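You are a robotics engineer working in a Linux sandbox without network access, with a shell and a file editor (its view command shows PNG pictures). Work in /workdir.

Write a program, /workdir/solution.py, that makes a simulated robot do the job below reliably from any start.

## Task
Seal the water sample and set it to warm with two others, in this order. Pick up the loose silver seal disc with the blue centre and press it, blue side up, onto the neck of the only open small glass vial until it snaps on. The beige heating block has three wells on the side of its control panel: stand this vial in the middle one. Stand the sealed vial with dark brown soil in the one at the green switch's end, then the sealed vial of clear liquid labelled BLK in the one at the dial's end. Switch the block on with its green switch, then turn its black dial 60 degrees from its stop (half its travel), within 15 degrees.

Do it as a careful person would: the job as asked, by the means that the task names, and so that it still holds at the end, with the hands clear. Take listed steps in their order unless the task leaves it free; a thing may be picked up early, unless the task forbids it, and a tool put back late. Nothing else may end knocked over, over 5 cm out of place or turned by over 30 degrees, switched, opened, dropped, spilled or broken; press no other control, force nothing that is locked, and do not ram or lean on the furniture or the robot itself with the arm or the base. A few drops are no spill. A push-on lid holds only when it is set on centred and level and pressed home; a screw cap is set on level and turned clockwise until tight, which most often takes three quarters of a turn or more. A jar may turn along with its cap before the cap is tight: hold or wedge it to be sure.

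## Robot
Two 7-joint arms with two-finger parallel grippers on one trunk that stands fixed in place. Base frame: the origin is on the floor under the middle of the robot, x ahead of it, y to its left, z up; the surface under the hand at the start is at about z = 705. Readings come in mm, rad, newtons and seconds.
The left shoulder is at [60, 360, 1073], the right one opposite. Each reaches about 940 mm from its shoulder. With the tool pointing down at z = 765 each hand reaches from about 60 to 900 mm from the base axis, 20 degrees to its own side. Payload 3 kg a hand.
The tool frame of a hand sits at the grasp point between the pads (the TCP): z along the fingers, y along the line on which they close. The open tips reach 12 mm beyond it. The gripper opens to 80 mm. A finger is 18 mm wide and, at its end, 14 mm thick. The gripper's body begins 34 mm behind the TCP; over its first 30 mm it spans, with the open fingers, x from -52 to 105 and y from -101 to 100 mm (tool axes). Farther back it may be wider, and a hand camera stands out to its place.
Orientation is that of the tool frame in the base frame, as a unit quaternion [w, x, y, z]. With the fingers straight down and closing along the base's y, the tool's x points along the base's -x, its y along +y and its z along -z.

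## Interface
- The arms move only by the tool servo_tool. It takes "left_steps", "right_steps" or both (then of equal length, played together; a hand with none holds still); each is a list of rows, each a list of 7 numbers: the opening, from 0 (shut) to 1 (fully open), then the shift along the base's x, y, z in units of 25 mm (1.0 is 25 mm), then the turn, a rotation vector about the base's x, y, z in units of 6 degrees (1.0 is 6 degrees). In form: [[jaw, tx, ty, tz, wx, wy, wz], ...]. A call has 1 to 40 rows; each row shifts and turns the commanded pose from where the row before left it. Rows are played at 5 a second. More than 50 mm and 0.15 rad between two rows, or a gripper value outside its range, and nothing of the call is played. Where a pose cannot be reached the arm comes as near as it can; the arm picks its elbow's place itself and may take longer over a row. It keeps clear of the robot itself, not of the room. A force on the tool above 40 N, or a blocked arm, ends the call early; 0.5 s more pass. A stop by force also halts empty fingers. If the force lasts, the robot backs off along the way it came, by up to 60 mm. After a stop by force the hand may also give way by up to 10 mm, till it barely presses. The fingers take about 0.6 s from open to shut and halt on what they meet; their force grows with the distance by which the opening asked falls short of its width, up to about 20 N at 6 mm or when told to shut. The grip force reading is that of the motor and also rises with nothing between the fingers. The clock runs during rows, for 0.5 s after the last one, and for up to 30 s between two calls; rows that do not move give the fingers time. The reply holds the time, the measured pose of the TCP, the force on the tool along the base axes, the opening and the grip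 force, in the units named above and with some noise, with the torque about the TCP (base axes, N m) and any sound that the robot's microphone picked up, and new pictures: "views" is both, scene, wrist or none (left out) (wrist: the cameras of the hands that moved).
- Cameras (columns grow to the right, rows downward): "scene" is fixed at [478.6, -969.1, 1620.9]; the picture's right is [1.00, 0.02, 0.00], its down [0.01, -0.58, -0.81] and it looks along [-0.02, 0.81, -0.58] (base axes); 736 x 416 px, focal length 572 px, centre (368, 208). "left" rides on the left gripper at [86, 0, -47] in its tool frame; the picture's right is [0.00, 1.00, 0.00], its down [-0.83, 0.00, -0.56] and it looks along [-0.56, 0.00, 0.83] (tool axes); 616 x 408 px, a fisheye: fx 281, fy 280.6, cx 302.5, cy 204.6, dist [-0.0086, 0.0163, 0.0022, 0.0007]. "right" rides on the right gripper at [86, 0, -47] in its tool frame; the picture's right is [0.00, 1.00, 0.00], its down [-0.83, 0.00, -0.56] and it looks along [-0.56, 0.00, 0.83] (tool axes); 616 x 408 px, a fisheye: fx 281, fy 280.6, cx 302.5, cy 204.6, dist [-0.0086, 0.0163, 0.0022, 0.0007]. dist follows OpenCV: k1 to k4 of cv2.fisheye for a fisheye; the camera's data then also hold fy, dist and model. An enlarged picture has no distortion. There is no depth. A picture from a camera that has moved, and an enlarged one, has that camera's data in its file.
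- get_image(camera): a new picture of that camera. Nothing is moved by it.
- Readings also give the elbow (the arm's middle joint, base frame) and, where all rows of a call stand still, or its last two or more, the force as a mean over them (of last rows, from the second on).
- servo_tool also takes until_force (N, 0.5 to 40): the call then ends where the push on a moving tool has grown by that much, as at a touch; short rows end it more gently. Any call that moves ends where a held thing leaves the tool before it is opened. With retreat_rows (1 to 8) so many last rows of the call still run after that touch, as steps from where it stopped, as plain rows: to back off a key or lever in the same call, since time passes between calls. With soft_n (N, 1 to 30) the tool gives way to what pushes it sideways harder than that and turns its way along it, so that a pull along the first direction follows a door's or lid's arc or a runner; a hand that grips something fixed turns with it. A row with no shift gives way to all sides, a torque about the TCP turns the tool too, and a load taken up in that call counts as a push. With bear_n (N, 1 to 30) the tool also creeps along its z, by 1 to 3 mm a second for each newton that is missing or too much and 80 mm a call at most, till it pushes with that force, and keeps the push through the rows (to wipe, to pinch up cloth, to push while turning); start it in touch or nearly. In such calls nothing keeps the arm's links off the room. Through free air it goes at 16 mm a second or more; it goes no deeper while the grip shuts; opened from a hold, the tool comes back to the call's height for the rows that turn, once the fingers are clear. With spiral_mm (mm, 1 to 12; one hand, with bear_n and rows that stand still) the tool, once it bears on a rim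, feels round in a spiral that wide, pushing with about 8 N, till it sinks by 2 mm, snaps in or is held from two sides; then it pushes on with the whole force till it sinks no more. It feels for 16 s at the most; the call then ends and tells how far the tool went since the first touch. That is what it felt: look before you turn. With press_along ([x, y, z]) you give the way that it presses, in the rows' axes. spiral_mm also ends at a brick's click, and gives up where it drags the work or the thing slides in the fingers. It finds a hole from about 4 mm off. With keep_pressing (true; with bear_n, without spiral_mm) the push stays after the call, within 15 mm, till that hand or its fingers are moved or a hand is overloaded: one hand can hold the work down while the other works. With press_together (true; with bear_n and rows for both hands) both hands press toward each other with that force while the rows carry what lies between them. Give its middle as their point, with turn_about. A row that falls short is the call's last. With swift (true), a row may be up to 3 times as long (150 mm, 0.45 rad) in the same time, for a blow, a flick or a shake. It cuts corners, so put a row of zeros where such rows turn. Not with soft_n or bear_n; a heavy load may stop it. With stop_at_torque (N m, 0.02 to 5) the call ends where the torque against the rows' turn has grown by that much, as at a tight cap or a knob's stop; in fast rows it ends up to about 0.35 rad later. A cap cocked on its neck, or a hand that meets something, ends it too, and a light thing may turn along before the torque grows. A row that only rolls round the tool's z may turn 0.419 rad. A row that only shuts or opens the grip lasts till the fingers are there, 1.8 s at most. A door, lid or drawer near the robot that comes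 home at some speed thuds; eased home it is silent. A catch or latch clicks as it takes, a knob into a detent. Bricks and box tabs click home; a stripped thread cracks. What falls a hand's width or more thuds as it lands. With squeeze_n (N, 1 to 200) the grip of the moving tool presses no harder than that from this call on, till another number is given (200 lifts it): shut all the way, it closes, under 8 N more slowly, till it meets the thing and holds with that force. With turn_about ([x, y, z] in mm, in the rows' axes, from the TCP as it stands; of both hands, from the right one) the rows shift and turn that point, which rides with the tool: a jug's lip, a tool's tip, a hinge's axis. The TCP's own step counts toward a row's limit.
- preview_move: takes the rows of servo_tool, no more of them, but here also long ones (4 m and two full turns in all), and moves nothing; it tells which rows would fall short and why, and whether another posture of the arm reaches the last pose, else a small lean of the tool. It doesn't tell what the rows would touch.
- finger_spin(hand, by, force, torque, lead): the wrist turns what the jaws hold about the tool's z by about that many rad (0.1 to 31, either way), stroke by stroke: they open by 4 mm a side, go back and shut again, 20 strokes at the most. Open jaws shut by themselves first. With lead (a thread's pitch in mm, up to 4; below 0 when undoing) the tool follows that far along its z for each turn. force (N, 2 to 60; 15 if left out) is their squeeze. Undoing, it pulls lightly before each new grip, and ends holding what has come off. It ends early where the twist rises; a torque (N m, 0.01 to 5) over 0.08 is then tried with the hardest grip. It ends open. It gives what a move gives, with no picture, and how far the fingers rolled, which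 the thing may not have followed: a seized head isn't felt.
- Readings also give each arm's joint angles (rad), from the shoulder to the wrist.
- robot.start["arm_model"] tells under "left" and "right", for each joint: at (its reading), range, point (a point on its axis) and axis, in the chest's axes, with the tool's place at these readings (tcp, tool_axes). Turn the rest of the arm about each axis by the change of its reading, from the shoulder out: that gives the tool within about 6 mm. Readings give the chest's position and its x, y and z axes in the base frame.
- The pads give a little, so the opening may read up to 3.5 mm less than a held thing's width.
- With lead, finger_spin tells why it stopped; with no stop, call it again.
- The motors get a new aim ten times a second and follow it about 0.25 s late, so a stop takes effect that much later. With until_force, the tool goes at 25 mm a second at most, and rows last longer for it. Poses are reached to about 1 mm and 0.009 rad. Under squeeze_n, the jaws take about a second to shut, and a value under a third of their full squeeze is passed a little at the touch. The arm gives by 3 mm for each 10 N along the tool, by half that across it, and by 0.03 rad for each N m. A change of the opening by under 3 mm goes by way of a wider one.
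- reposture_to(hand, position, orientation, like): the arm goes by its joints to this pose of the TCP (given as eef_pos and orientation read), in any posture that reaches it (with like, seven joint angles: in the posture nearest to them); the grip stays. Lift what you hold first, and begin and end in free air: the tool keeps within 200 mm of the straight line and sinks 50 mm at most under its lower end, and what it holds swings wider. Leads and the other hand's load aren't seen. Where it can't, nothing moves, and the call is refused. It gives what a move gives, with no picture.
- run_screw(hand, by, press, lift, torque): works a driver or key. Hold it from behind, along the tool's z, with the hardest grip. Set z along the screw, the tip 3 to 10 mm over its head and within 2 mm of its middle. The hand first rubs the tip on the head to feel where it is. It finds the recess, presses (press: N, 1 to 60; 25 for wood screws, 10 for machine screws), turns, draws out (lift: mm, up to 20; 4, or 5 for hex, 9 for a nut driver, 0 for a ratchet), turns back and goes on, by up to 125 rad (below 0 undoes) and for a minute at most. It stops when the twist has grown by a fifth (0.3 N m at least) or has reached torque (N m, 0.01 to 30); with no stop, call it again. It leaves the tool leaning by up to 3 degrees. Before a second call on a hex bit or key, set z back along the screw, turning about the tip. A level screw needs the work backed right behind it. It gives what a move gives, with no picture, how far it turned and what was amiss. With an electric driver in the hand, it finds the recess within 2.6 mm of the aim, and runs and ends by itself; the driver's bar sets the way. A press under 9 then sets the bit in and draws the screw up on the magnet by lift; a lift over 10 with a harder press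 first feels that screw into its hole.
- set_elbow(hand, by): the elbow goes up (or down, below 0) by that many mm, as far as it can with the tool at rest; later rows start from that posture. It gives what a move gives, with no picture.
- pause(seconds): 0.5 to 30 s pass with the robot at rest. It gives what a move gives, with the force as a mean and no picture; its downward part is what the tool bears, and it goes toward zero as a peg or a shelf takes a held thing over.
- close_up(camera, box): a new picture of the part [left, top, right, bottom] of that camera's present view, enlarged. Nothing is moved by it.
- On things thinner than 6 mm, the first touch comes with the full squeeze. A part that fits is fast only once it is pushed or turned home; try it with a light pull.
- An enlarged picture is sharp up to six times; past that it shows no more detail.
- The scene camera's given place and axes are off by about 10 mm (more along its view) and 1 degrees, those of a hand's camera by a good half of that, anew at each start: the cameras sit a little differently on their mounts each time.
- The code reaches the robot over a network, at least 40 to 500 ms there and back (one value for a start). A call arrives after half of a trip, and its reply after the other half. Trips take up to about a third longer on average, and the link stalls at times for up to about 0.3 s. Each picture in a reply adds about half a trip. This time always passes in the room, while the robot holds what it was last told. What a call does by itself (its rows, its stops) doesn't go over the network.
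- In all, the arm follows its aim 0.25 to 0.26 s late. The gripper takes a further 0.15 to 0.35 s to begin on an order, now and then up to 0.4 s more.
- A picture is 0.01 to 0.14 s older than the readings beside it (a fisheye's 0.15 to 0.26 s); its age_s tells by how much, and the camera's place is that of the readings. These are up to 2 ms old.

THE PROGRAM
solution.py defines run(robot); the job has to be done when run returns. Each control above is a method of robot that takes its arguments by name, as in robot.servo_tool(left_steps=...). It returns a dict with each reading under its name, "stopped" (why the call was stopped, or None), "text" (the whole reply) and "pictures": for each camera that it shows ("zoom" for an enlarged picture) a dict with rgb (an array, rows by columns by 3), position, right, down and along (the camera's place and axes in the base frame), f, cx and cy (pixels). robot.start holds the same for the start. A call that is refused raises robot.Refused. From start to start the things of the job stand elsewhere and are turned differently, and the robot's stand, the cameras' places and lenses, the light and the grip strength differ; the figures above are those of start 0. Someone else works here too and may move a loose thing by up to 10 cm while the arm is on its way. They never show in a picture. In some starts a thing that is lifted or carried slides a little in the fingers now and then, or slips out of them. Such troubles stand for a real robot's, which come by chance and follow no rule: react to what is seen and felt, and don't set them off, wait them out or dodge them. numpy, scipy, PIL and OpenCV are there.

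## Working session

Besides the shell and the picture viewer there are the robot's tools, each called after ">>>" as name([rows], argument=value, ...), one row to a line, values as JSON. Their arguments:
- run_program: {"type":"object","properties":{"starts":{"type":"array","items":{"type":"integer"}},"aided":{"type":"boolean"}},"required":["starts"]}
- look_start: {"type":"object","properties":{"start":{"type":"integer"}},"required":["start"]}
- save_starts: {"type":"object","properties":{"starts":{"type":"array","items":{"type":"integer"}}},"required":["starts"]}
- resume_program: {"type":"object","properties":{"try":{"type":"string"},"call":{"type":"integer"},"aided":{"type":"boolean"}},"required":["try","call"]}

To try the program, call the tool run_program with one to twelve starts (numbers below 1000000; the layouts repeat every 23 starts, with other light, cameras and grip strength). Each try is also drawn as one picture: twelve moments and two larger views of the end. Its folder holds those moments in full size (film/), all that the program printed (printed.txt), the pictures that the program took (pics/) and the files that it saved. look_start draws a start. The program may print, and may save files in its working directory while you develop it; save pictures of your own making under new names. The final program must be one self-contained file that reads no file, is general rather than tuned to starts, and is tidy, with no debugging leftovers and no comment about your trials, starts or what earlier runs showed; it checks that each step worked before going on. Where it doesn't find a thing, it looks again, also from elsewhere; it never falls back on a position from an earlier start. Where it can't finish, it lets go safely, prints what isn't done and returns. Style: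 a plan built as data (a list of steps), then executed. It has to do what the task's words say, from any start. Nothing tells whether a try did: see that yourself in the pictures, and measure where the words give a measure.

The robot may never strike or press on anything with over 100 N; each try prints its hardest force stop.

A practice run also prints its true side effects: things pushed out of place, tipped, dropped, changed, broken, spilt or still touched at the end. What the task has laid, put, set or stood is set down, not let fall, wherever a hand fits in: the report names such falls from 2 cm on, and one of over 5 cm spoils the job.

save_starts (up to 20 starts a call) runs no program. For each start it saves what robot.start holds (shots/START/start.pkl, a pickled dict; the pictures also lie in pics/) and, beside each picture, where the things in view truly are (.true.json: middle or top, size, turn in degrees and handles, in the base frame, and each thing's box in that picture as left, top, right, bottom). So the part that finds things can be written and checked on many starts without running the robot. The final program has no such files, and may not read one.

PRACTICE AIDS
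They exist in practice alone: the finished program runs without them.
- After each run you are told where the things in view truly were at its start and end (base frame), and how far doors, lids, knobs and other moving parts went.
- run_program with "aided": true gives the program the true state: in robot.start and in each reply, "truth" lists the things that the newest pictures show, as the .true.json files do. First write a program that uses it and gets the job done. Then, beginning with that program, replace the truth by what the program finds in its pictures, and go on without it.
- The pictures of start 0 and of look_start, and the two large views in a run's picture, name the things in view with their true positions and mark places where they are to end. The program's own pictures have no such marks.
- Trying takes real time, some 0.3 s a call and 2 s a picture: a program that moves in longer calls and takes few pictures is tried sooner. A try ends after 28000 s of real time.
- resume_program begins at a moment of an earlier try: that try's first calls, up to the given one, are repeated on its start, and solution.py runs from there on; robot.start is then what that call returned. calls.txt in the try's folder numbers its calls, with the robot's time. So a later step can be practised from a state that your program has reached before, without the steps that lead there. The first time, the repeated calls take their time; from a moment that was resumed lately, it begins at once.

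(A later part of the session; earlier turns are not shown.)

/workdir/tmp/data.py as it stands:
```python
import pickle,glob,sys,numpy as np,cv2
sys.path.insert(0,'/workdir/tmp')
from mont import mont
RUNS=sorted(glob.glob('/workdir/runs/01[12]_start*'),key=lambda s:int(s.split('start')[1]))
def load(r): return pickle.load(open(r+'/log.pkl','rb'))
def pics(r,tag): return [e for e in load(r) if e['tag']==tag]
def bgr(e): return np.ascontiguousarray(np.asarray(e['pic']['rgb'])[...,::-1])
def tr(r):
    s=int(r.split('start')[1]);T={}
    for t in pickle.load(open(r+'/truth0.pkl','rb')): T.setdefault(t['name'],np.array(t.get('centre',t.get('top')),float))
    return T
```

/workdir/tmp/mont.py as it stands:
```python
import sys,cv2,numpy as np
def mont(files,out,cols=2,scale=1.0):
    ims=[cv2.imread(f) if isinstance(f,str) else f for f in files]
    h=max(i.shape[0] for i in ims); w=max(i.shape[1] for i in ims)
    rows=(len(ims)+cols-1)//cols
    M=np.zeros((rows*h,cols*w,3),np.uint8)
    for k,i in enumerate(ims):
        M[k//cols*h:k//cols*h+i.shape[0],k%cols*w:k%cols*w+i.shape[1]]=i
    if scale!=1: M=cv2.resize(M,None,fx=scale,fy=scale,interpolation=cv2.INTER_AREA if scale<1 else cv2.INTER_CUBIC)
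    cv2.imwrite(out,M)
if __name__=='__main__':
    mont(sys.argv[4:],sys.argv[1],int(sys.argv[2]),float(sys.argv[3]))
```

View /workdir/tmp/a.png

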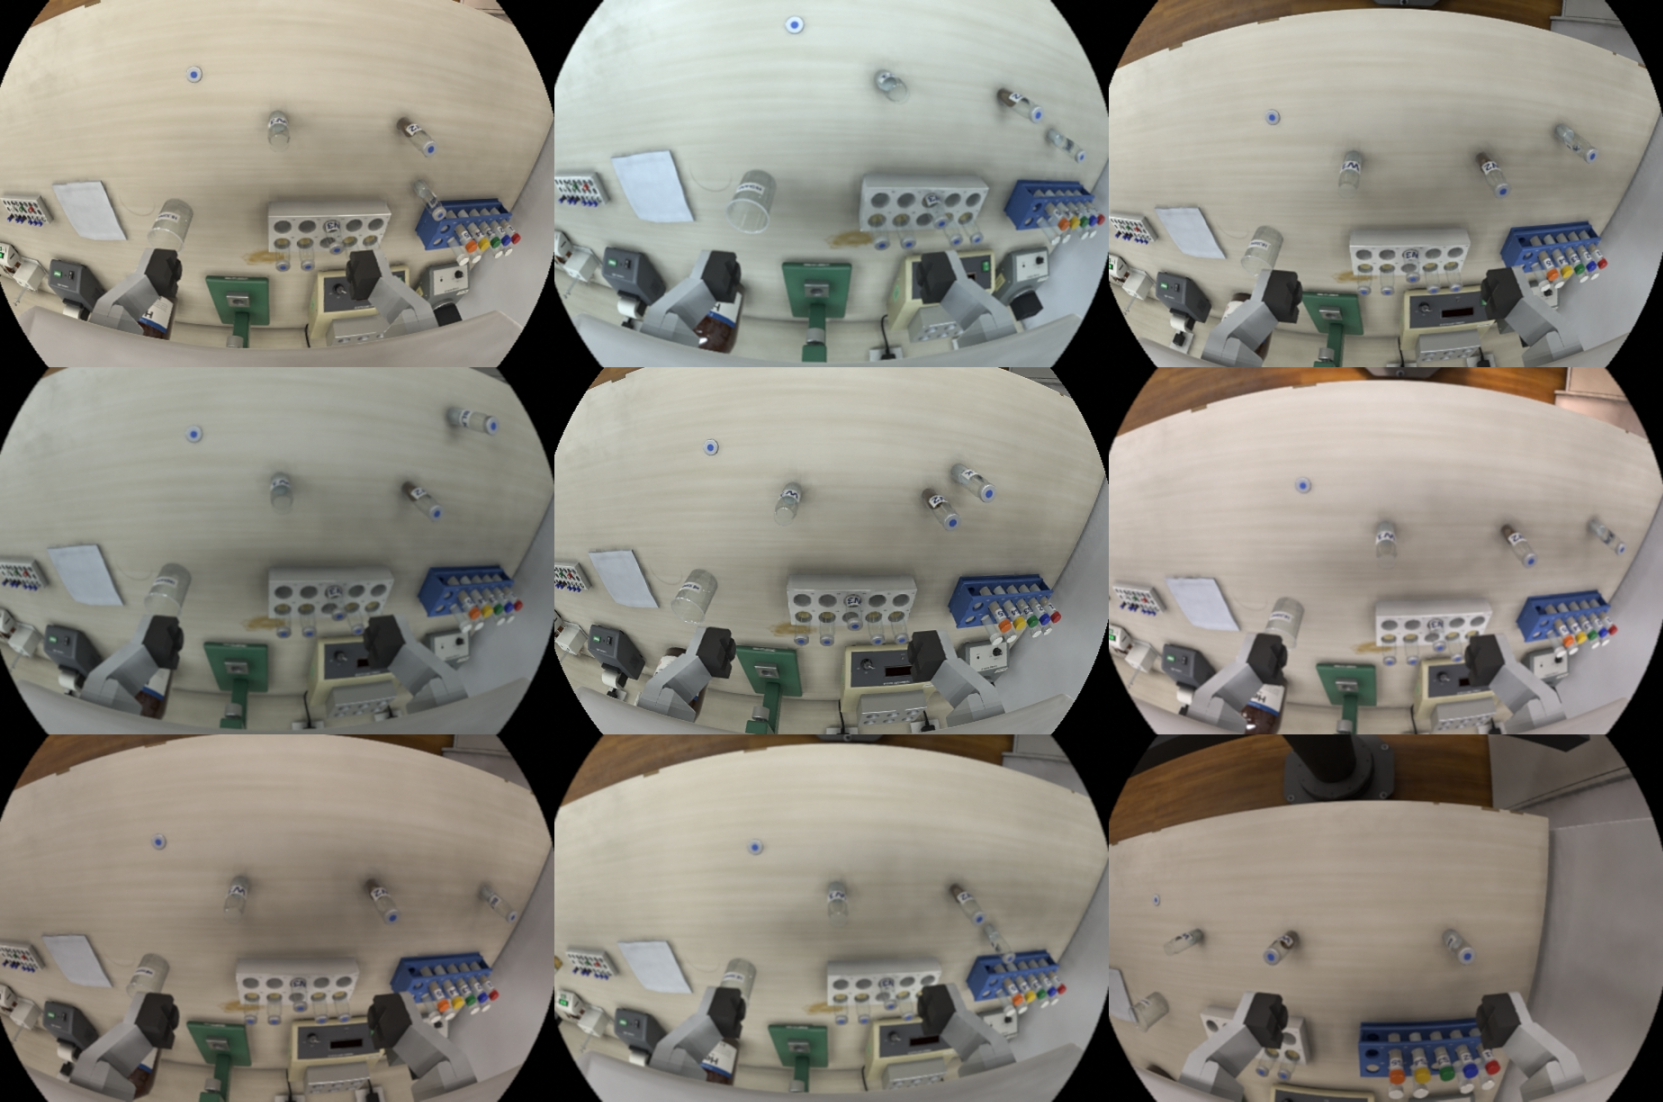

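View /workdir/tmp/b.png

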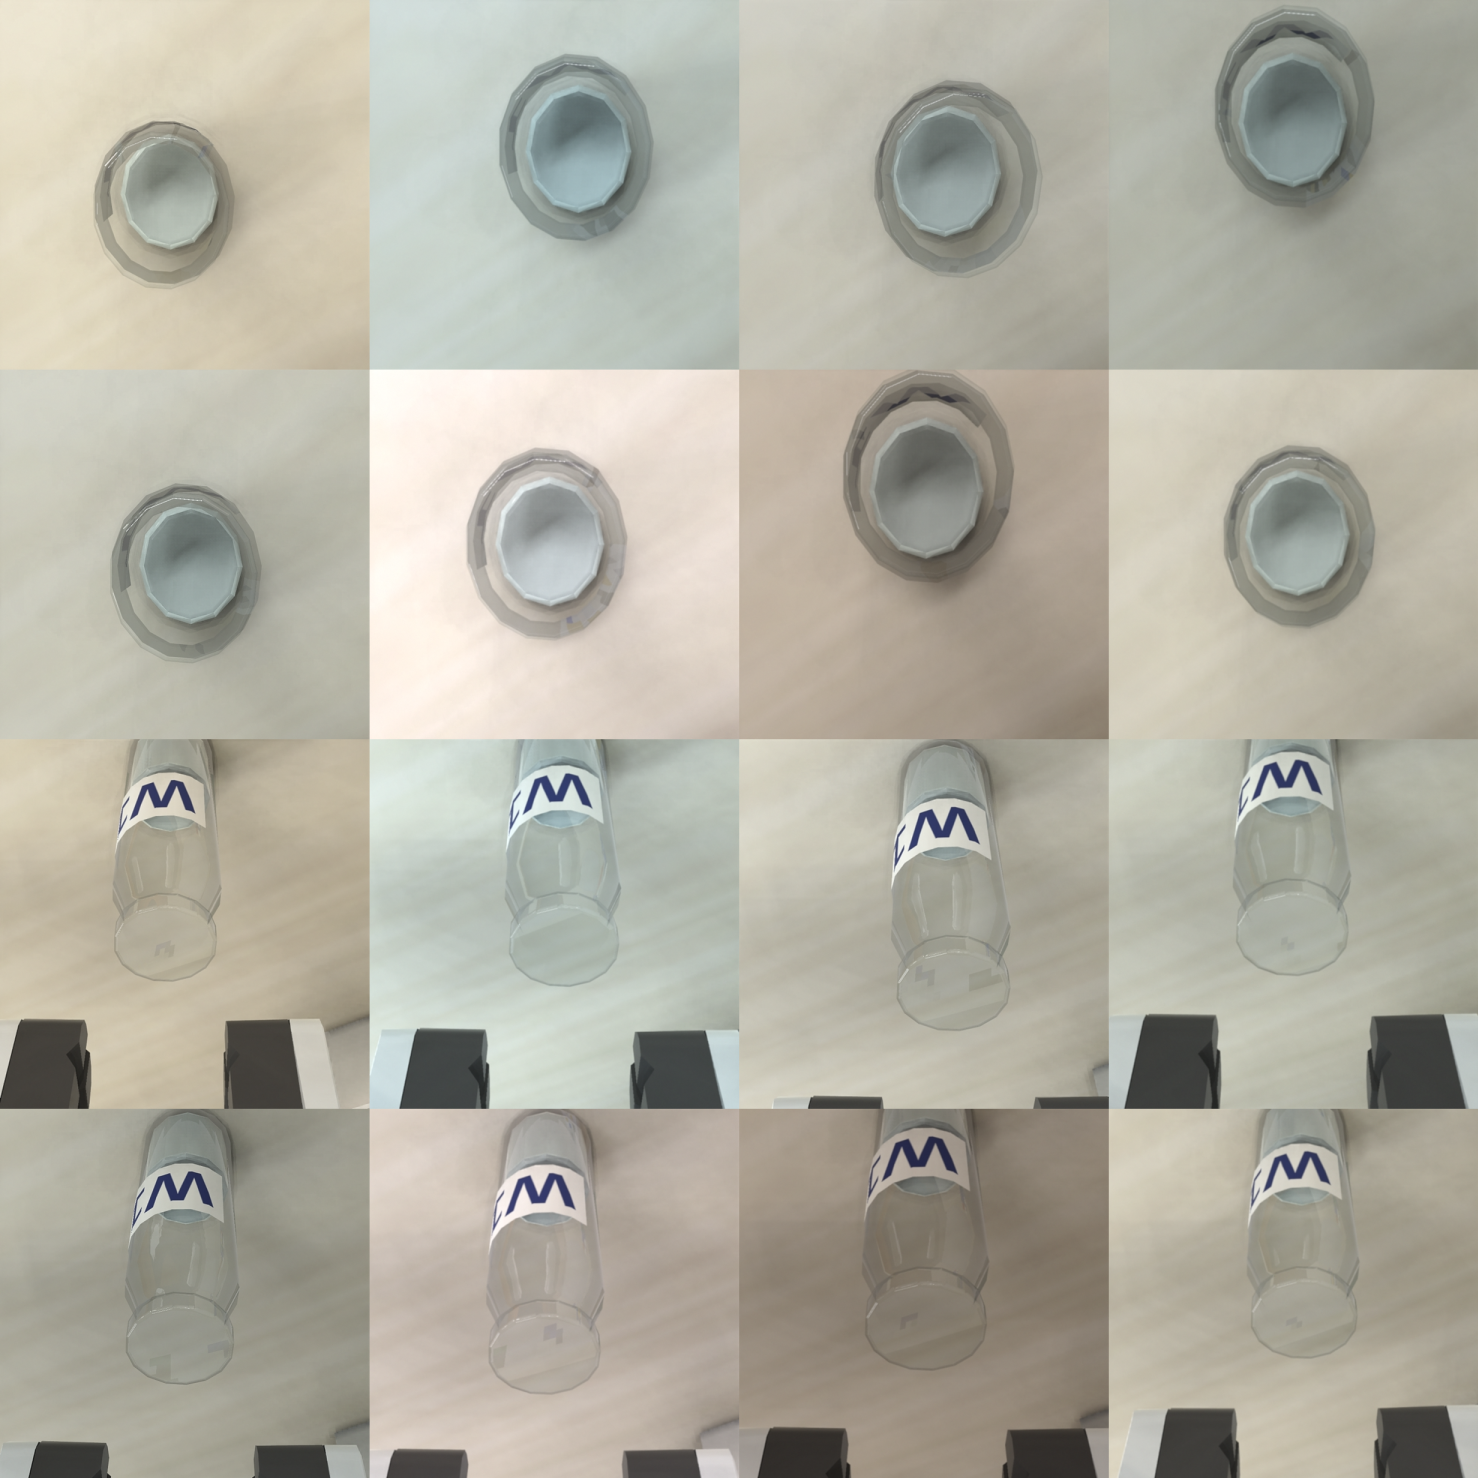

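```bash
cd /workdir/tmp && cat > v1.py <<'E'
from data import *
from scipy.spatial.transform import Rotation as Rot
from scipy.optimize import least_squares
np.set_printoptions(precision=2,suppress=True,linewidth=170)
def balanced(rgb):
    im=np.asarray(rgb,np.float32);g=im.sum(2)
    ref=np.median(im[g>np.percentile(g,55)],axis=0)
    return im/ref
def blue(im): return (im[...,2]-im[...,0])/(im.sum(2)/3+0.08)
if __name__=='__main__':
    out=[]
    for r in RUNS[:6]:
        e=pics(r,'survey')[3];b=blue(balanced(e['pic']['rgb']))
        out.append(cv2.cvtColor(np.clip(b*255,0,255).astype(np.uint8),cv2.COLOR_GRAY2BGR))
    mont(out,'a.png',3,0.9)
E
python3 v1.py
```

```text
(no output)
```

View /workdir/tmp/a.png

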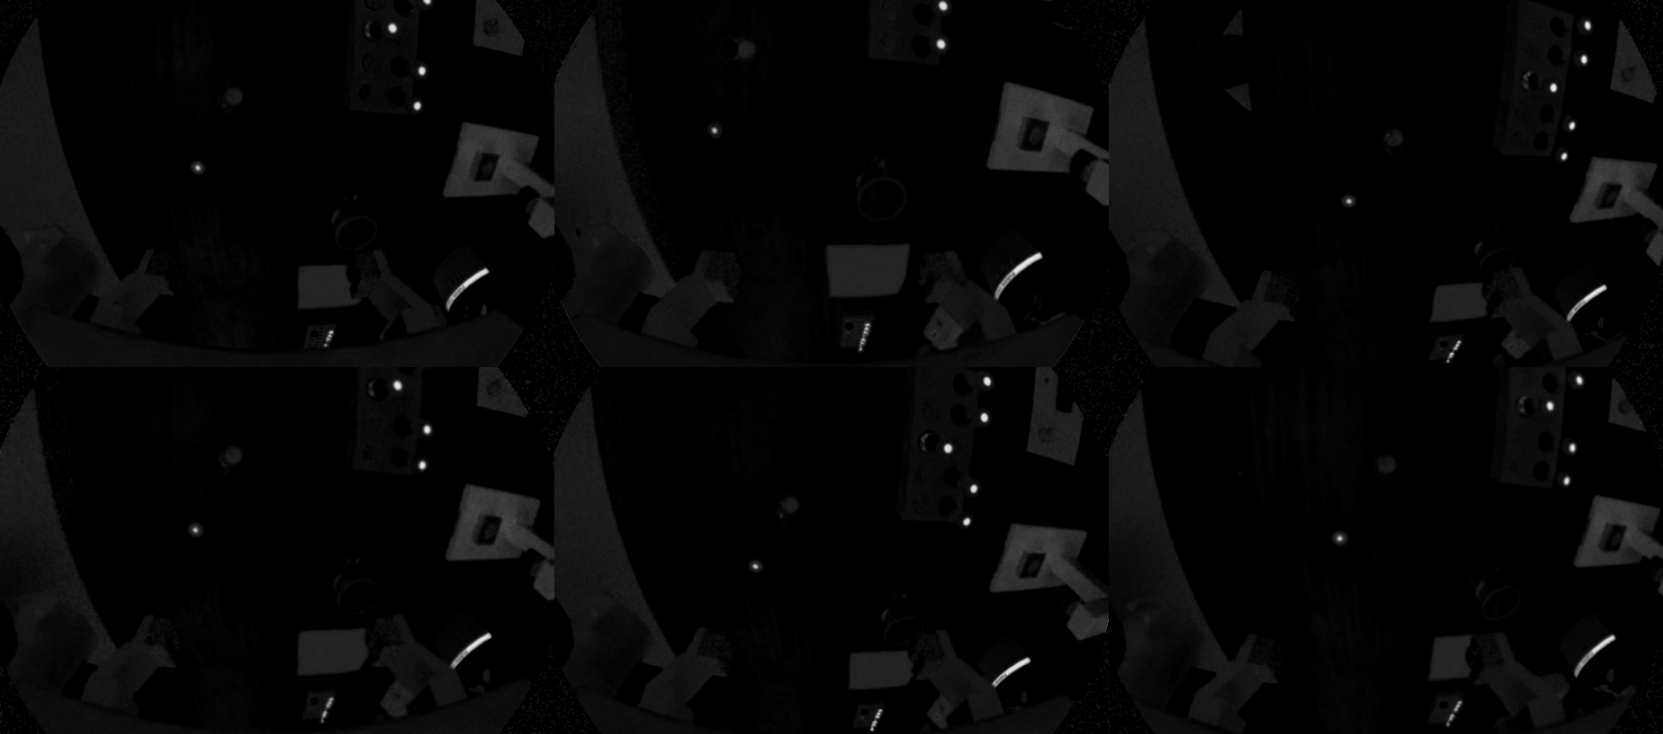

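```bash
mkdir -p /workdir/src && cd /workdir/src && cat > a_vision.py <<'E'
"""Seal the water vial, stand three vials in the heating block, switch it on and set its dial."""
import cv2
import numpy as np
from scipy.optimize import least_squares, minimize
from scipy.spatial.transform import Rotation

UP = np.array([0.0, 0.0, 1.0])

# Sizes of the things (mm); heights count from the bench.
BENCH_GUESS = 705.0
DISC_TOP, DISC_RADIUS, DOT_RADIUS = 3.0, 11.0, 4.75
VIAL_RADIUS, RIM_RADIUS, RIM_TOP, SEALED_TOP = 11.5, 10.0, 75.0, 77.5


def unit(v):
    v = np.asarray(v, float)
    return v / np.linalg.norm(v, axis=-1, keepdims=True)


def turned(rotvec):
    return Rotation.from_rotvec(rotvec).as_matrix()


def level_circle(centre, radius, count=48):
    angle = np.arange(count) * 2 * np.pi / count
    return np.asarray(centre, float) + radius * np.c_[np.cos(angle), np.sin(angle), 0 * angle]


class View:
    """A picture of the hand camera. `mount` is its shared mounting error: shift (3) and turn (3)."""

    def __init__(self, picture, mount, white=None):
        self.picture, self.mount = picture, mount
        rgb = np.asarray(picture["rgb"], np.float32)
        self.height, self.width = rgb.shape[:2]
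        if white is None:
            light = rgb.sum(2)
            white = np.median(rgb[light >= np.percentile(light, 55)], axis=0)
        self.white = np.maximum(white, 1.0)
        self.rgb = (rgb / self.white).astype(np.float32)
        self.grey = self.rgb.mean(2)
        self.fisheye = picture.get("model") == "fisheye"
        self.focal = np.array([picture["f"], picture.get("fy", picture["f"])], float)
        self.centre = np.array([picture["cx"], picture["cy"]], float)
        self.given_axes = np.array([picture["right"], picture["down"], picture["along"]], float)

    @property
    def position(self):
        return np.asarray(self.picture["position"], float) + self.mount[:3] @ self.given_axes

    @property
    def axes(self):
        return turned(self.mount[3:6]) @ self.given_axes

    def _distortion(self, angle):
        return np.polyval(np.r_[np.asarray(self.picture["dist"])[::-1], 1.0], angle ** 2)

    def project(self, points):
        p = (np.asarray(points, float) - self.position) @ self.axes.T
        if not self.fisheye:
            return p[..., :2] / np.maximum(p[..., 2:], 1e-3) * self.focal + self.centre
        r = np.maximum(np.hypot(p[..., 0], p[..., 1]), 1e-9)
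        angle = np.arctan2(r, p[..., 2])
        return p[..., :2] * (angle * self._distortion(angle) / r)[..., None] * self.focal + self.centre

    def rays(self, pixels):
        xy = (np.asarray(pixels, float) - self.centre) / self.focal
        if not self.fisheye:
            return unit(np.concatenate([xy, np.ones_like(xy[..., :1])], -1)) @ self.axes
        r = np.maximum(np.linalg.norm(xy, axis=-1, keepdims=True), 1e-9)
        angle = r
        for _ in range(8):
            angle = r / self._distortion(angle)
        return np.concatenate([xy / r * np.sin(angle), np.cos(angle)], -1) @ self.axes

    def on_plane(self, pixels, point, normal=UP):
        rays = self.rays(pixels)
        reach = (np.asarray(point, float) - self.position) @ normal / (rays @ normal)
        return self.position + rays * reach[..., None]

    def at_height(self, pixels, z):
        return self.on_plane(pixels, z * UP)

    def shows(self, points, margin=4):
        uv = self.project(points)
        inside = np.all((uv > margin) & (uv < np.array([self.width, self.height]) - margin), -1)
        if self.fisheye:
            inside &= np.linalg.norm(uv - self.centre, axis=-1) < self.width / 2 - 12 - margin
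        return inside

    def sample(self, image, points):
        """The image's values where the given points of the room appear."""
        uv = self.project(points).astype(np.float32)
        flat = uv.reshape(-1, 2)
        flat = np.pad(flat, ((0, -len(flat) % 512), (0, 0))).reshape(-1, 512, 2)
        values = cv2.remap(image, flat, None, cv2.INTER_LINEAR, borderMode=cv2.BORDER_REPLICATE)
        return values.reshape(-1, *image.shape[2:])[:uv[..., 0].size].reshape(uv.shape[:-1] + image.shape[2:])


def blue_dots(view):
    """Pixels and areas of the round blue spots that lie on a pale ring."""
    excess = view.rgb[..., 2] - view.rgb[..., :2].mean(2)
    blueness = cv2.GaussianBlur(excess, (0, 0), 0.7) / (cv2.GaussianBlur(view.grey, (0, 0), 0.7) + 0.08)
    count, labels, stats, _ = cv2.connectedComponentsWithStats((blueness > 0.42).astype(np.uint8))
    found = []
    for i in range(1, count):
        x, y, w, h, area = stats[i]
        if area < 6 or area < 0.4 * w * h or min(x, y) < 2 or x + w > view.width - 2 or y + h > view.height - 2:
            continue
        rows, columns = np.nonzero(labels[y:y + h, x:x + w] == i)
        pixels = np.c_[columns + x, rows + y]
        values = excess[pixels[:, 1], pixels[:, 0]]
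        peak = np.percentile(values, 80)
        weight = np.clip(values, 0.5 * peak, 0.85 * peak) - 0.45 * peak
        middle = weight @ pixels / weight.sum()
        spread, directions = np.linalg.eigh(np.cov(pixels.T) + np.eye(2) / 12)
        angle = np.arange(16) * np.pi / 8
        ring = middle + (np.c_[np.cos(angle), np.sin(angle)] * (3.2 * np.sqrt(spread) + 0.5)) @ directions.T
        ring = np.clip(np.rint(ring).astype(int), 0, [view.width - 1, view.height - 1])
        pale = (blueness[ring[:, 1], ring[:, 0]] < 0.35) & (view.grey[ring[:, 1], ring[:, 0]] > 0.3)
        if peak > 0.2 and spread[1] < 9 * spread[0] and pale.mean() > 0.7:
            found.append((middle, float(area)))
    return found
E
cd ../tmp && cat > v2.py <<'E'
from data import *
sys.path.insert(0,'/workdir/src')
from a_vision import *
np.set_printoptions(precision=2,suppress=True,linewidth=170)
def truedots(r):
    T=tr(r);W=T['uncrimped water vial']*[1,1,0]
    P=[W+[-60,-100,708],T['uncrimped soil vial']*[1,1,0]+[0,0,783],T['blank headspace vial']*[1,1,0]+[0,0,783]]
    P+=[W+[618-430,y+70,786] for y in (-62,-26,46,82)]+[W+[582-430,80,786]]
    return np.array(P)
if __name__=='__main__':
  for r in RUNS:
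    m=np.zeros(10);P=truedots(r)
    V=[View(e['pic'],m) for e in load(r) if e['tag'] in sys.argv[1].split(',')]
    obs=[];false=0
    for v in V:
        for uv,a in blue_dots(v):
            d=[np.linalg.norm(v.at_height(uv,p[2])-p) for p in P];k=np.argmin(d)
            if d[k]<22: obs.append((v,k,uv))
            else: false+=1
    for mode in range(3):
        def f(x):
            m[:6]=x[:6];Q=P+x[9:].reshape(-1,3)
            res=[(v.project(Q[k])-v.centre)*(1+x[6]*(mode>1))+v.centre+x[7:9]*(mode>0)*(mode<2)-uv for v,k,uv in obs]
            return np.r_[np.ravel(res),x[:3]/60,x[3:6]/0.1,x[6:]*1e-3]
        s=least_squares(f,np.zeros(9+P.size),loss='soft_l1',f_scale=0.5)
        E=s.x[9:].reshape(-1,3)
        print(r[-7:],len(obs),false,'rms %.2f'%np.sqrt(np.mean(s.fun[:2*len(obs)]**2)),s.x[:3],np.degrees(s.x[3:6]),s.x[6]*100,s.x[7:9],'|',E[0],E[1],E[3:].mean(0))
E
python3 v2.py survey
```

```text
_start1 28 8 rms 0.10 [  5.07   2.16 -13.38] [0.26 0.05 0.01] -6.289372702802446e-17 [-0.  0.] | [ 0.45  0.49 -1.65] [ 0.51  0.12 -2.38] [ 0.5   0.16 -1.6 ]
_start1 28 8 rms 0.08 [  5.54   2.07 -13.29] [ 0.17 -0.31  0.  ] -3.4917947533989806e-16 [ 2.1  -0.52] | [ 0.55  0.54 -1.48] [ 0.55  0.13 -2.49] [ 0.47  0.08 -1.6 ]
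_start1 28 8 rms 0.10 [  5.07   2.14 -13.7 ] [0.27 0.04 0.01] 0.10514847130583257 [-0.  0.] | [ 0.48  0.5  -1.64] [ 0.51  0.11 -2.39] [ 0.52  0.16 -1.64]
_start3 26 8 rms 0.08 [-0.83  2.6  -5.77] [ 0.59 -0.11  0.38] -7.7528173809956035e-16 [-0. -0.] | [ 0.48 -0.53 -2.56] [ 0.75 -0.23 -2.09] [ 1.   -0.5  -1.15]
_start3 26 8 rms 0.08 [-0.8   2.81 -5.8 ] [ 0.91 -0.17  0.33] 2.4542047970593717e-16 [0.26 1.73] | [ 0.46 -0.39 -2.86] [ 0.72 -0.14 -2.21] [ 0.93 -0.57 -0.98]
_start3 26 8 rms 0.08 [-0.91  2.63 -6.16] [ 0.58 -0.13  0.38] 0.15120021761649918 [-0. -0.] | [ 0.54 -0.55 -2.59] [ 0.76 -0.25 -2.1 ] [ 1.01 -0.5  -1.19]
_start4 31 11 rms 0.17 [-4.14 -3.31 -1.07] [ 0.27  0.13 -0.17] -2.5214671220643125e-16 [-0. -0.] | [ 0.03 -0.4  -1.58] [ 0.1  -0.66 -1.96] [ 0.16 -0.66 -1.02]
_start4 31 11 rms 0.16 [-3.79 -3.4  -0.71] [ 0.03 -0.23 -0.13] -8.123571232323057e-14 [ 1.99 -1.18] | [ 0.14 -0.13 -1.27] [ 0.17 -0.58 -2.27] [ 0.13 -0.69 -1.36]
_start4 31 11 rms 0.17 [-4.14 -3.34 -1.26] [ 0.28  0.13 -0.17] 0.059586192674341294 [-0.  0.] | [ 0.03 -0.39 -1.56] [ 0.09 -0.66 -1.93] [ 0.17 -0.66 -1.04]
_start7 28 6 rms 0.06 [-0.73  4.85 -2.6 ] [ 0.49 -0.25 -0.01] -1.4265159226831133e-16 [-0.  0.] | [-0.73 -0.45 -2.21] [-0.46 -0.68 -2.42] [-0.62 -0.8  -1.25]
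_start7 28 6 rms 0.06 [-0.73  4.61 -2.57] [ 0.33 -0.27  0.01] 2.8478035599939644e-16 [ 0.08 -0.94] | [-0.7  -0.45 -2.13] [-0.45 -0.65 -2.48] [-0.6  -0.78 -1.28]
_start7 28 6 rms 0.06 [-0.77  4.81 -3.13] [ 0.5  -0.26 -0.01] 0.17349542820211267 [ 0. -0.] | [-0.69 -0.44 -2.15] [-0.47 -0.7  -2.41] [-0.61 -0.8  -1.27]
_start9 34 8 rms 0.17 [ 2.03 -1.94 -7.1 ] [-0.02 -0.12  0.61] 4.324335527369655e-15 [ 0. -0.] | [ 1.36  0.58 -2.49] [ 1.16  0.34 -1.91] [ 0.88  0.49 -0.5 ]
_start9 34 8 rms 0.17 [ 1.93 -1.87 -7.14] [ 0.01 -0.05  0.61] 3.308706414265441e-16 [-0.44  0.19] | [ 1.33  0.54 -2.54] [ 1.14  0.32 -1.87] [ 0.89  0.49 -0.49]
_start9 34 8 rms 0.17 [ 1.95 -1.83 -6.19] [-0.04 -0.14  0.6 ] -0.28593468422409946 [-0. -0.] | [ 1.32  0.53 -2.6 ] [ 1.18  0.36 -1.99] [ 0.83  0.47 -0.4 ]
start13 28 8 rms 0.15 [ 2.78 -1.28 -3.42] [-0.25 -0.24 -0.09] -1.3583212083241756e-16 [-0.  0.] | [-0.18  0.82 -0.51] [ 1.06  0.35 -1.69] [ 0.87 -0.45 -0.63]
start13 28 8 rms 0.13 [ 3.36 -1.23 -3.07] [-0.44 -0.6  -0.06] 9.664164728688038e-16 [ 2.23 -0.85] | [-0.06  0.92 -0.41] [ 1.16  0.34 -2.02] [ 0.92 -0.54 -1.03]
start13 28 8 rms 0.14 [ 2.78 -1.   -1.57] [-0.32 -0.24 -0.08] -0.55057735059298 [-0. -0.] | [-0.18  0.82 -0.63] [ 1.06  0.42 -1.8 ] [ 0.82 -0.41 -0.51]
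start15 31 10 rms 0.30 [-1.76  2.56  2.31] [ 0.55 -0.33  0.15] 1.0936040485221006e-16 [0. 0.] | [-0.56 -0.37 -1.78] [-0.74 -0.45 -0.46] [-0.9  -0.55  0.69]
start15 31 10 rms 0.25 [-0.58  1.43  3.27] [-0.31 -1.17  0.25] 4.916060030414454e-16 [ 4.89 -4.76] | [-0.2   0.51 -1.11] [-0.48 -0.04 -1.56] [-0.98 -0.56 -0.06]
start15 31 10 rms 0.29 [-1.81  2.25 -0.24] [ 0.61 -0.34  0.16] 0.7695984677956484 [ 0. -0.] | [-0.5  -0.29 -1.53] [-0.84 -0.47 -0.15] [-0.8  -0.51  0.5 ]
start18 31 7 rms 0.09 [-0.54  2.54 -7.4 ] [ 0.31  0.31 -0.74] -3.7047016089302156e-17 [-0.  0.] | [ 0.98 -0.71 -2.09] [ 1.18 -1.17 -2.94] [ 1.1  -1.27 -1.72]
start18 31 7 rms 0.08 [-0.57  2.28 -7.4 ] [ 0.2   0.33 -0.74] -1.4506493769929341e-15 [-0.13 -0.7 ] | [ 0.97 -0.71 -2.17] [ 1.2  -1.11 -3.02] [ 1.14 -1.26 -1.74]
start18 31 7 rms 0.09 [-0.56  2.59 -7.  ] [ 0.3   0.31 -0.74] -0.11227372261369682 [0. 0.] | [ 0.98 -0.7  -2.09] [ 1.17 -1.16 -2.97] [ 1.09 -1.26 -1.71]
```

```bash
cd /workdir/tmp && python3 v2.py survey,block_far,panel,vial_far,vial_top,vial_side,disc,disc_zoom,end | awk 'NR%3==1'; python3 - <<'E'
import pickle,json
t=pickle.load(open('/workdir/runs/012_start1/log.pkl','rb'))
for e in t:
    if e['tag']=='disc':
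        for x in e['reply']['truth'][:12]:
            if 'cap' in x['name'] or 'water' in x['name']: print(x)
E
```

```text
_start1 47 22 rms 6.22 [  4.28   1.68 -13.27] [ 0.36 -0.11 -0.02] 8.966895104206523e-15 [0. 0.] | [ 0.82  0.27 -2.27] [ 0.45  0.2  -2.47] [ 0.24  0.26 -1.15]
_start3 49 15 rms 0.37 [-1.66  2.79 -5.36] [ 0.53 -0.28  0.41] -6.669343184336175e-15 [-0.  0.] | [ 1.11 -0.2  -2.05] [ 0.73 -0.21 -2.34] [ 0.64 -0.39 -0.79]
_start4 57 20 rms 0.22 [-4.46 -3.87 -1.27] [ 0.4   0.05 -0.22] -7.676462603714309e-16 [-0.  0.] | [ 0.4  -0.18 -1.73] [ 0.05 -0.66 -1.71] [ 0.06 -0.7  -0.36]
_start7 50 15 rms 0.17 [-1.03  4.29 -2.66] [ 0.61 -0.33 -0.01] 3.662279020702578e-17 [-0. -0.] | [-0.5  -0.52 -2.86] [-0.48 -0.6  -2.49] [-0.7  -0.6  -0.77]
_start9 61 16 rms 0.30 [ 2.16 -1.58 -7.47] [-0.03 -0.08  0.61] 5.597563042257047e-17 [-0.  0.] | [ 1.33  0.31 -2.21] [ 1.19  0.17 -1.41] [ 1.1   0.28 -0.17]
start13 55 16 rms 0.37 [ 2.35 -2.66 -3.16] [-0.02 -0.37 -0.05] -7.673813077950943e-16 [ 0. -0.] | [ 0.6   0.98 -1.74] [ 1.03  0.68 -2.2 ] [0.12 0.25 0.05]
start15 58 17 rms 0.36 [-1.04  3.04  2.38] [ 0.45 -0.21  0.29] 3.993613242731704e-16 [0. 0.] | [-0.7  -0.29 -0.48] [-0.54 -0.4  -0.87] [-0.65 -0.08  0.31]
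start18 53 18 rms 0.29 [-0.85  2.32 -7.52] [ 0.35  0.24 -0.71] 2.8152846683200776e-16 [ 0. -0.] | [ 1.45 -0.5  -2.06] [ 1.1  -1.08 -2.87] [ 1.   -0.96 -1.37]
{'name': 'uncrimped water vial', 'centre': [430.0, -70.0, 742.0], 'size': [23.0, 23.0, 75.0], 'yaw': -90.0, 'tilt': 0, 'foot_top_z': [705.0, 780.0]}
{'name': 'crimp cap', 'centre': [370.0, -170.0, 706.0], 'size': [22.0, 21.0, 3.0], 'yaw': -90.0, 'tilt': 0, 'foot_top_z': [705.0, 708.0]}
{'name': 'crimp cap', 'centre': [430.0, 100.0, 782.0], 'size': [22.0, 21.0, 3.0], 'yaw': -90.0, 'tilt': 0, 'foot_top_z': [780.0, 783.0]}
```

```bash
cd /workdir/src && python3 - <<'E'
s=open('a_vision.py').read()
s=s.replace("DISC_TOP, DISC_RADIUS, DOT_RADIUS = 3.0, 11.0, 4.75\nVIAL_RADIUS, RIM_RADIUS, RIM_TOP, SEALED_TOP = 11.5, 10.0, 75.0, 77.5",
"DOT_RISE, DOT_RADIUS, DISC_RADIUS = 1.1, 4.75, 11.0\nVIAL_RADIUS, RIM_RADIUS, RIM_TOP = 11.5, 10.0, 75.0\nSEALED_TOP = RIM_TOP + DOT_RISE")
s+='''

def meeting_point(origins, rays):
    across = np.eye(3) - rays[:, :, None] * rays[:, None, :]
    return np.linalg.solve(across.sum(0) + 1e-9 * np.eye(3), np.einsum("nij,nj->i", across, origins))


def match_dots(views, spots, heights, tolerance):
    """Group the spots of several views into dots at the given heights: a list of (place, sightings)."""
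    sightings = [(i, pixel, area) for i, found in enumerate(spots) for pixel, area in found]
    if not sightings:
        return []
    owner = np.array([s[0] for s in sightings])
    areas = np.array([s[2] for s in sightings])
    origins = np.array([views[i].position for i in owner])
    rays = np.array([views[i].rays(pixel) for i, pixel, _ in sightings])
    groups = []
    for z in heights:
        reach = (z - origins[:, 2]) / np.minimum(rays[:, 2], -1e-6)
        places = origins + rays * reach[:, None]
        size = areas / (np.pi * (DOT_RADIUS * views[0].focal[0] / reach) ** 2 * np.abs(rays[:, 2]))
        usable = (rays[:, 2] < -0.35) & (size > 0.4) & (size < 3.0)
        for seed in np.nonzero(usable)[0]:
            gap = np.where(usable, np.linalg.norm(places - places[seed], axis=1), np.inf)
            nearest = (np.argmin(np.where(owner == i, gap, np.inf)) for i in np.unique(owner[gap < tolerance]))
            members = np.array(list(nearest))
            if len(members) > 1:
                groups.append((len(members) - places[members].std(0).sum() / tolerance, members))
    dots, taken = [], np.zeros(len(sightings), bool)
    for _, members in sorted(groups, key=lambda group: -group[0]):
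        if not taken[members].any():
            taken[members] = True
            dots.append((meeting_point(origins[members], rays[members]),
                         [(views[owner[k]], sightings[k][1]) for k in members]))
    return dots


def adjust_mount(dots, mount):
    """Bundle adjustment: set `mount` so that all views agree on the dots. Gives the typical error in pixels."""
    def errors(x):
        mount[:] = x[:6]
        places = x[6:].reshape(-1, 3)
        misses = [view.project(place) - pixel for place, (_, seen) in zip(places, dots) for view, pixel in seen]
        return np.r_[np.ravel(misses), x[:3] / 40, x[3:6] / 0.07]

    x = np.r_[mount, np.ravel([place for place, _ in dots])]
    scale = np.r_[1, 1, 1, 0.003, 0.003, 0.003, np.ones(len(x) - 6)]
    for loss, width in (("soft_l1", 1.5), ("cauchy", 0.5)):
        x = least_squares(errors, x, loss=loss, f_scale=width, x_scale=scale, max_nfev=30).x
    return float(np.median(np.abs(errors(x)[:-6])))


def calibrate(views, mount):
    """Find the camera's mounting error from the blue dots. Gives the typical error in pixels."""
    spots = [blue_dots(view) for view in views]
    heights = BENCH_GUESS + np.r_[DOT_RISE, SEALED_TOP + 2, -15, 15, SEALED_TOP - 15, SEALED_TOP + 15]
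    error = np.inf
    for tolerance, least_views in ((22.0, 3), (7.0, 2)):
        dots = [dot for dot in match_dots(views, spots, heights, tolerance) if len(dot[1]) >= least_views]
        if len(dots) < 3:
            return np.inf
        error = adjust_mount(dots, mount)
        heights = np.arange(BENCH_GUESS - 24, BENCH_GUESS + 106, 4.0)
    return error


def dot_pose(view, expected, normal=UP):
    """Centre and normal of the blue dot nearest to `expected` in an enlarged picture, from its outline."""
    spots = blue_dots(view)
    distance = np.linalg.norm(expected - view.position)
    full = np.pi * (DOT_RADIUS * view.focal[0] / distance) ** 2
    spots = [pixel for pixel, area in spots if 0.15 * full < area < 4 * full]
    if not spots:
        return None
    pixel = min(spots, key=lambda p: np.linalg.norm(p - view.project(expected)))
    excess = cv2.GaussianBlur(view.rgb[..., 2] - view.rgb[..., :2].mean(2), (0, 0), 0.8)
    angle = np.arange(96) * 2 * np.pi / 96
    spokes = np.c_[np.cos(angle), np.sin(angle)]
    radii = np.arange(0, 2.2 * np.sqrt(full / np.pi) + 6, 0.5)
    profile = cv2.remap(excess, (pixel + spokes[:, None] * radii[:, None]).astype(np.float32), None, cv2.INTER_LINEAR)
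    inner = np.median(profile[:, :len(radii) // 8])
    first = np.maximum(np.argmax(profile < 0.5 * inner, axis=1), 1)
    spoke = np.arange(len(spokes))
    half = (inner + np.median(profile[spoke, np.minimum(first + 12, len(radii) - 1)])) / 2
    first = np.maximum(np.argmax(profile < half, axis=1), 1)
    before, after = profile[spoke, first - 1], profile[spoke, first]
    edge = radii[first - 1] + 0.5 * (before - half) / np.maximum(before - after, 1e-6)
    rays = view.rays(pixel + spokes * edge[:, None])
    sideways = np.linalg.svd(np.asarray(normal, float)[None])[2][1:]

    def errors(x):
        n = unit(normal + x[3:] @ sideways)
        points = view.position + rays * ((x[:3] - view.position) @ n / (rays @ n))[:, None]
        return np.r_[np.linalg.norm(points - x[:3], axis=1) - DOT_RADIUS, 0.1 * x[3:]]

    guess = view.position + view.rays(pixel) * distance
    fit = least_squares(errors, np.r_[guess, 0, 0], loss="soft_l1", f_scale=0.1, x_scale=[1, 1, 1, 0.1, 0.1])
    if np.percentile(np.abs(fit.fun), 85) > 0.15:
        return None
    return fit.x[:3], unit(normal + fit.x[3:] @ sideways)
'''
open('a_vision.py','w').write(s)
E
cd ../tmp && cat > v3.py <<'E'
from v2 import *
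import time
M={}
for r in RUNS:
    m=np.zeros(6);P=truedots(r)-[0,0,1.9];t0=time.time()
    V=[View(e['pic'],m) for e in pics(r,'survey')]
    err=calibrate(V,m);M[r]=m
    dots=match_dots(V,[blue_dots(v) for v in V],np.arange(690,800,4.),5.)
    print(r[-7:],'%.2f %.1fs'%(err,time.time()-t0),m[:3],np.degrees(m[3:]),len(dots),[ (round(p[2],1),len(s)) for p,s in dots if np.linalg.norm(P-p,axis=1).min()<5],'false',[(p.round(),len(s)) for p,s in dots if np.linalg.norm(P-p,axis=1).min()>=5])
    D=min([p for p,s in dots],key=lambda p:np.linalg.norm(p-P[0]))
    z=View(pics(r,'disc_zoom')[0]['pic'],m,View(pics(r,'disc')[0]['pic'],m).white)
    c,n=dot_pose(z,P[0]);print('     zoom',c-D,np.degrees(n[:2]),'range ratio',np.linalg.norm(c-z.position)/np.linalg.norm(z.at_height(z.project(c),D[2])-z.position))
pickle.dump(M,open('M.pkl','wb'))
E
python3 v3.py 2>&1 | sed 's/np.float64//g'
```

```text
_start1 0.05 0.7s [  5.08   2.23 -13.45] [0.24 0.05 0.01] 8 [((780.7), 4), ((784.4), 4), ((784.4), 4), ((706.8), 3), ((784.7), 3), ((784.6), 3), ((784.6), 3), ((780.6), 3)] false []
     zoom [ 6.61 -4.   -9.98] [ 1.16 -0.99] range ratio 1.0832537616235378
_start3 0.05 0.5s [-0.85  2.67 -5.75] [ 0.57 -0.11  0.39] 7 [((785.0), 4), ((785.2), 4), ((784.8), 4), ((781.1), 3), ((785.0), 3), ((784.8), 3), ((780.8), 2)] false []
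     zoom [-242.13 -110.45  -87.49] [ 0.83 -0.66] range ratio 3.260404152556255
_start4 0.06 1.0s [-4.18 -3.38 -1.01] [ 0.29  0.12 -0.19] 9 [((784.9), 5), ((785.2), 4), ((781.0), 4), ((785.1), 4), ((785.6), 3), ((785.5), 3), ((781.1), 3), ((706.4), 3)] false [(array([685., 255., 749.]), 2)]
     zoom [ 6.96 -3.   -8.56] [ 1.09 -0.68] range ratio 1.0796666863986915
_start7 0.04 0.7s [-0.72  4.86 -2.61] [ 0.48 -0.25 -0.01] 8 [((784.7), 4), ((784.7), 4), ((784.7), 4), ((780.5), 4), ((784.7), 4), ((784.6), 3), ((705.5), 2), ((780.4), 2)] false []
     zoom [ 5.91 -3.13 -8.67] [ 0.86 -0.75] range ratio 1.0762342076328157
_start9 0.11 1.1s [ 2.08 -2.06 -7.16] [ 0.01 -0.11  0.61] 9 [((785.4), 5), ((785.6), 5), ((785.4), 5), ((785.5), 4), ((781.1), 4), ((781.2), 4), ((785.3), 4), ((705.6), 3)] false [(array([614., 250., 777.]), 2)]
     zoom [ 5.36 -3.43 -8.1 ] [ 0.86 -0.8 ] range ratio 1.0718359831598545
start13 0.09 0.8s [ 2.78 -1.23 -3.44] [-0.26 -0.24 -0.09] 8 [((785.2), 5), ((781.3), 4), ((785.1), 4), ((785.5), 3), ((785.3), 3), ((707.1), 3), ((785.1), 3), ((781.2), 2)] false []
     zoom [ 7.16 -3.53 -8.43] [ 0.96 -0.73] range ratio 1.0776483538216535
start15 0.10 1.0s [-2.16  2.76  2.49] [ 0.51 -0.38  0.15] 8 [((786.3), 5), ((786.4), 5), ((786.3), 4), ((782.3), 4), ((786.4), 4), ((786.6), 4), ((706.3), 3)] false [(array([477., 263., 786.]), 2)]
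     zoom [ 5.05 -3.65 -7.23] [ 0.8  -0.98] range ratio 1.0658530422637187
start18 0.05 0.5s [-0.61  2.55 -7.36] [ 0.31  0.3  -0.75] 8 [((784.2), 5), ((784.2), 4), ((784.1), 4), ((780.1), 4), ((784.2), 3), ((783.8), 3), ((706.5), 2), ((780.7), 2)] false []
     zoom [ 7.08 -3.5  -9.92] [ 0.88 -0.65] range ratio 1.085541523825071
```

```bash
cd /workdir/tmp && python3 - <<'E'
import pickle,numpy as np
np.set_printoptions(precision=2,suppress=True,linewidth=170)
st=pickle.load(open('/workdir/shots/0/start.pkl','rb'))
m=st['arm_model']['left']
for k in m: print(k,np.array(m[k]).tolist())
print([k for k in st if k not in('pictures',)])
for s in range(23):
    st=pickle.load(open(f'/workdir/shots/{s}/start.pkl','rb'))
    print(s,st['left_eef_pos'],st['left_orientation'],st['right_eef_pos'],st['chest position'],st['left_elbow'])
E
```

```text
at [0.08709, -0.56269, 0.09076, 2.56494, 0.05323, 1.13813, 0.14137]
range [[-2.86234, 2.86234], [-1.72788, 1.72788], [-2.86234, 2.86234], [0.10472, 3.03687], [-2.86234, 2.86234], [-0.57596, 3.12414], [-3.64774, 2.07694]]
point [[60.0, 360.0, 0.0], [60.0, 360.0, 0.0], [-107.9, 374.7, 267.3], [-39.4, 361.2, 311.1], [339.3, 302.8, 224.8], [339.3, 302.8, 224.8], [426.4, 290.4, 117.8]]
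axis [[0.0, 0.0, -1.0], [0.087, 0.9962, 0.0], [0.5314, -0.0464, -0.8458], [0.1629, 0.9855, 0.0483], [-0.8987, 0.128, 0.4194], [0.141, 0.99, 0.0], [0.0002, 0.0, 1.0]]
slides [False, False, False, False, False, False, False]
tcp [426.4, 290.4, 17.8]
tool_axes [[-1.0, 0.0001, 0.0002], [0.0001, 1.0, 0.0], [-0.0002, 0.0, -1.0]]
['stopped', 'text', 'clock', 'left_eef_pos', 'left_orientation', 'left_ft_force', 'left_moment', 'left_gripper_width', 'left_gripper_force', 'left_joint angles', 'left_elbow', 'right_eef_pos', 'right_orientation', 'right_ft_force', 'right_moment', 'right_gripper_width', 'right_gripper_force', 'right_joint angles', 'right_elbow', 'chest position', 'chest axes', 'arm_model']
0 [426.4, 290.3, 1091.0] [0.0, 0.0, 1.0, 0.0] [580.5, -188.0, 1053.4] [0.1, 0.0, 1073.1] [-36.5, 360.6, 1385.4]
1 [459.8, 244.2, 1062.1] [0.0, 0.0, 1.0, 0.0] [624.1, -239.5, 1055.9] [-0.0, 0.1, 1073.1] [15.4, 353.8, 1396.8]
2 [522.5, 258.3, 1012.9] [0.0, 0.0, 1.0, 0.0] [516.2, -107.0, 1094.8] [0.1, -0.1, 1073.2] [95.9, 345.9, 1396.1]
3 [454.7, 297.4, 1025.6] [0.0, 0.0, 1.0, 0.0] [609.9, -178.6, 1089.4] [-0.0, -0.1, 1073.0] [14.1, 355.6, 1395.2]
4 [494.7, 244.8, 1116.7] [0.0, 0.0, 1.0, 0.0] [512.3, -187.8, 1047.3] [-0.0, -0.1, 1073.1] [34.2, 354.1, 1399.2]
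5 [583.5, 316.6, 1088.8] [0.0, 0.0, 1.0, 0.0] [621.4, -235.4, 1107.0] [0.1, 0.1, 1072.9] [118.4, 354.4, 1395.2]
6 [522.6, 243.9, 1057.5] [0.0, 0.0, 1.0, 0.0] [493.3, -217.6, 1085.0] [0.1, 0.0, 1073.0] [75.8, 347.6, 1399.9]
7 [600.2, 309.4, 1078.1] [0.0, 0.0, 1.0, 0.0] [600.4, -179.2, 1094.5] [-0.2, 0.1, 1073.1] [137.2, 356.1, 1392.3]
8 [440.6, 265.7, 1074.0] [0.0, 0.0, 1.0, 0.0] [576.3, -205.2, 1092.6] [0.0, 0.1, 1073.0] [-17.0, 355.9, 1390.3]
9 [611.8, 236.7, 1112.0] [0.0, 0.0, 1.0, 0.0] [638.5, -227.5, 1040.5] [0.0, -0.1, 1072.9] [148.7, 339.4, 1384.9]
10 [508.7, 236.8, 1089.8] [0.0, 0.0, 1.0, 0.0] [509.0, -172.7, 1072.2] [-0.0, 0.0, 1072.9] [57.7, 351.6, 1401.1]
11 [530.9, 313.1, 1078.6] [0.0, 0.0, 1.0, 0.0] [519.9, -120.1, 1010.5] [-0.1, 0.0, 1073.1] [70.1, 351.5, 1399.4]
12 [592.2, 288.3, 1068.7] [0.0, 0.0, 1.0, 0.0] [512.2, -225.0, 1056.5] [-0.1, -0.0, 1072.8] [134.7, 349.7, 1391.2]
13 [506.2, 242.1, 1015.9] [0.0, 0.0, 1.0, 0.0] [500.3, -202.8, 1094.8] [-0.1, -0.1, 1073.0] [81.3, 346.9, 1397.8]
14 [466.9, 257.4, 1044.8] [0.0, 0.0, 1.0, 0.0] [511.2, -171.5, 1039.8] [-0.0, -0.0, 1073.3] [24.4, 353.9, 1398.5]
15 [639.2, 245.7, 1113.0] [0.0, 0.0, 1.0, 0.0] [523.9, -194.7, 1043.6] [-0.1, -0.0, 1072.8] [170.0, 340.3, 1375.7]
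16 [495.3, 303.3, 1114.9] [0.0, 0.0, 1.0, 0.0] [581.2, -128.4, 1007.3] [-0.0, -0.0, 1073.0] [27.3, 357.7, 1396.1]
17 [468.4, 217.4, 1037.1] [0.0, 0.0, 1.0, 0.0] [591.6, -217.4, 1025.2] [-0.0, -0.2, 1072.7] [37.0, 352.6, 1399.2]
18 [449.1, 277.9, 1098.6] [0.0, 0.0, 1.0, 0.0] [614.3, -201.6, 1075.7] [0.1, -0.1, 1073.1] [-15.2, 358.3, 1385.7]
19 [475.4, 330.2, 1081.3] [0.0, 0.0, 1.0, 0.0] [630.1, -127.1, 1065.1] [-0.1, -0.1, 1072.9] [7.7, 351.7, 1393.6]
20 [463.1, 301.3, 1043.5] [0.0, 0.0, 1.0, 0.0] [406.3, -60.0, 1090.8] [0.0, 0.0, 1072.9] [13.5, 356.3, 1396.4]
21 [596.5, 336.4, 1029.6] [0.0, 0.0, 1.0, 0.0] [535.9, -222.4, 1103.0] [0.1, 0.0, 1073.1] [147.2, 356.0, 1388.0]
22 [506.1, 348.5, 1076.1] [0.0, 0.0, 1.0, 0.0] [564.9, -123.6, 1024.3] [-0.1, 0.1, 1073.2] [45.2, 359.0, 1398.1]
```

```bash
cd /workdir/tmp && python3 - <<'E'
from data import *
L=pickle.load(open('/workdir/runs/008_start0/log.pkl','rb'))
for i,e in enumerate(L): print(i,e['tag'],e['cam'],e['box'] and np.round(e['box']),np.round(e['p'],1))
mont([bgr(e) for e in L[:6]],'a.png',3,0.8)
E
```

```text
0  left None [429.6 100.1 765. ]
1  left [215. 228. 395. 408.] [429.6 100.1 765. ]
2  left None [428.6 100.6 876.3]
3  left [214. 228. 394. 408.] [428.6 100.6 876.3]
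4  left None [830.8 109.7 857.3]
5  left [214. 228. 394. 408.] [830.8 109.7 857.3]
6  left None [831.  108.6 850.2]
7  left [214. 228. 394. 408.] [831.  108.6 850.2]
8  left None [804.4 110.4 889.5]
9  left [212. 143. 392. 323.] [804.4 110.4 889.5]
10  left None [699.7 179.5 805.1]
11  left [230. 133. 370. 273.] [699.7 179.5 805.1]
12  left None [699.7 182.  801. ]
13  left [184.  83. 424. 323.] [699.7 182.  801. ]
14  left None [704.3  50.9 811.6]
15  left [225. 137. 365. 277.] [704.3  50.9 811.6]
16  left None [736.6  50.5 755.4]
17  left [237. 229. 377. 369.] [736.6  50.5 755.4]
18  left None [737.   49.9 756. ]
19  left [233. 228. 373. 368.] [737.   49.9 756. ]
20  left None [707.7  48.1 796.2]
21  left [236. 144. 376. 284.] [707.7  48.1 796.2]
```

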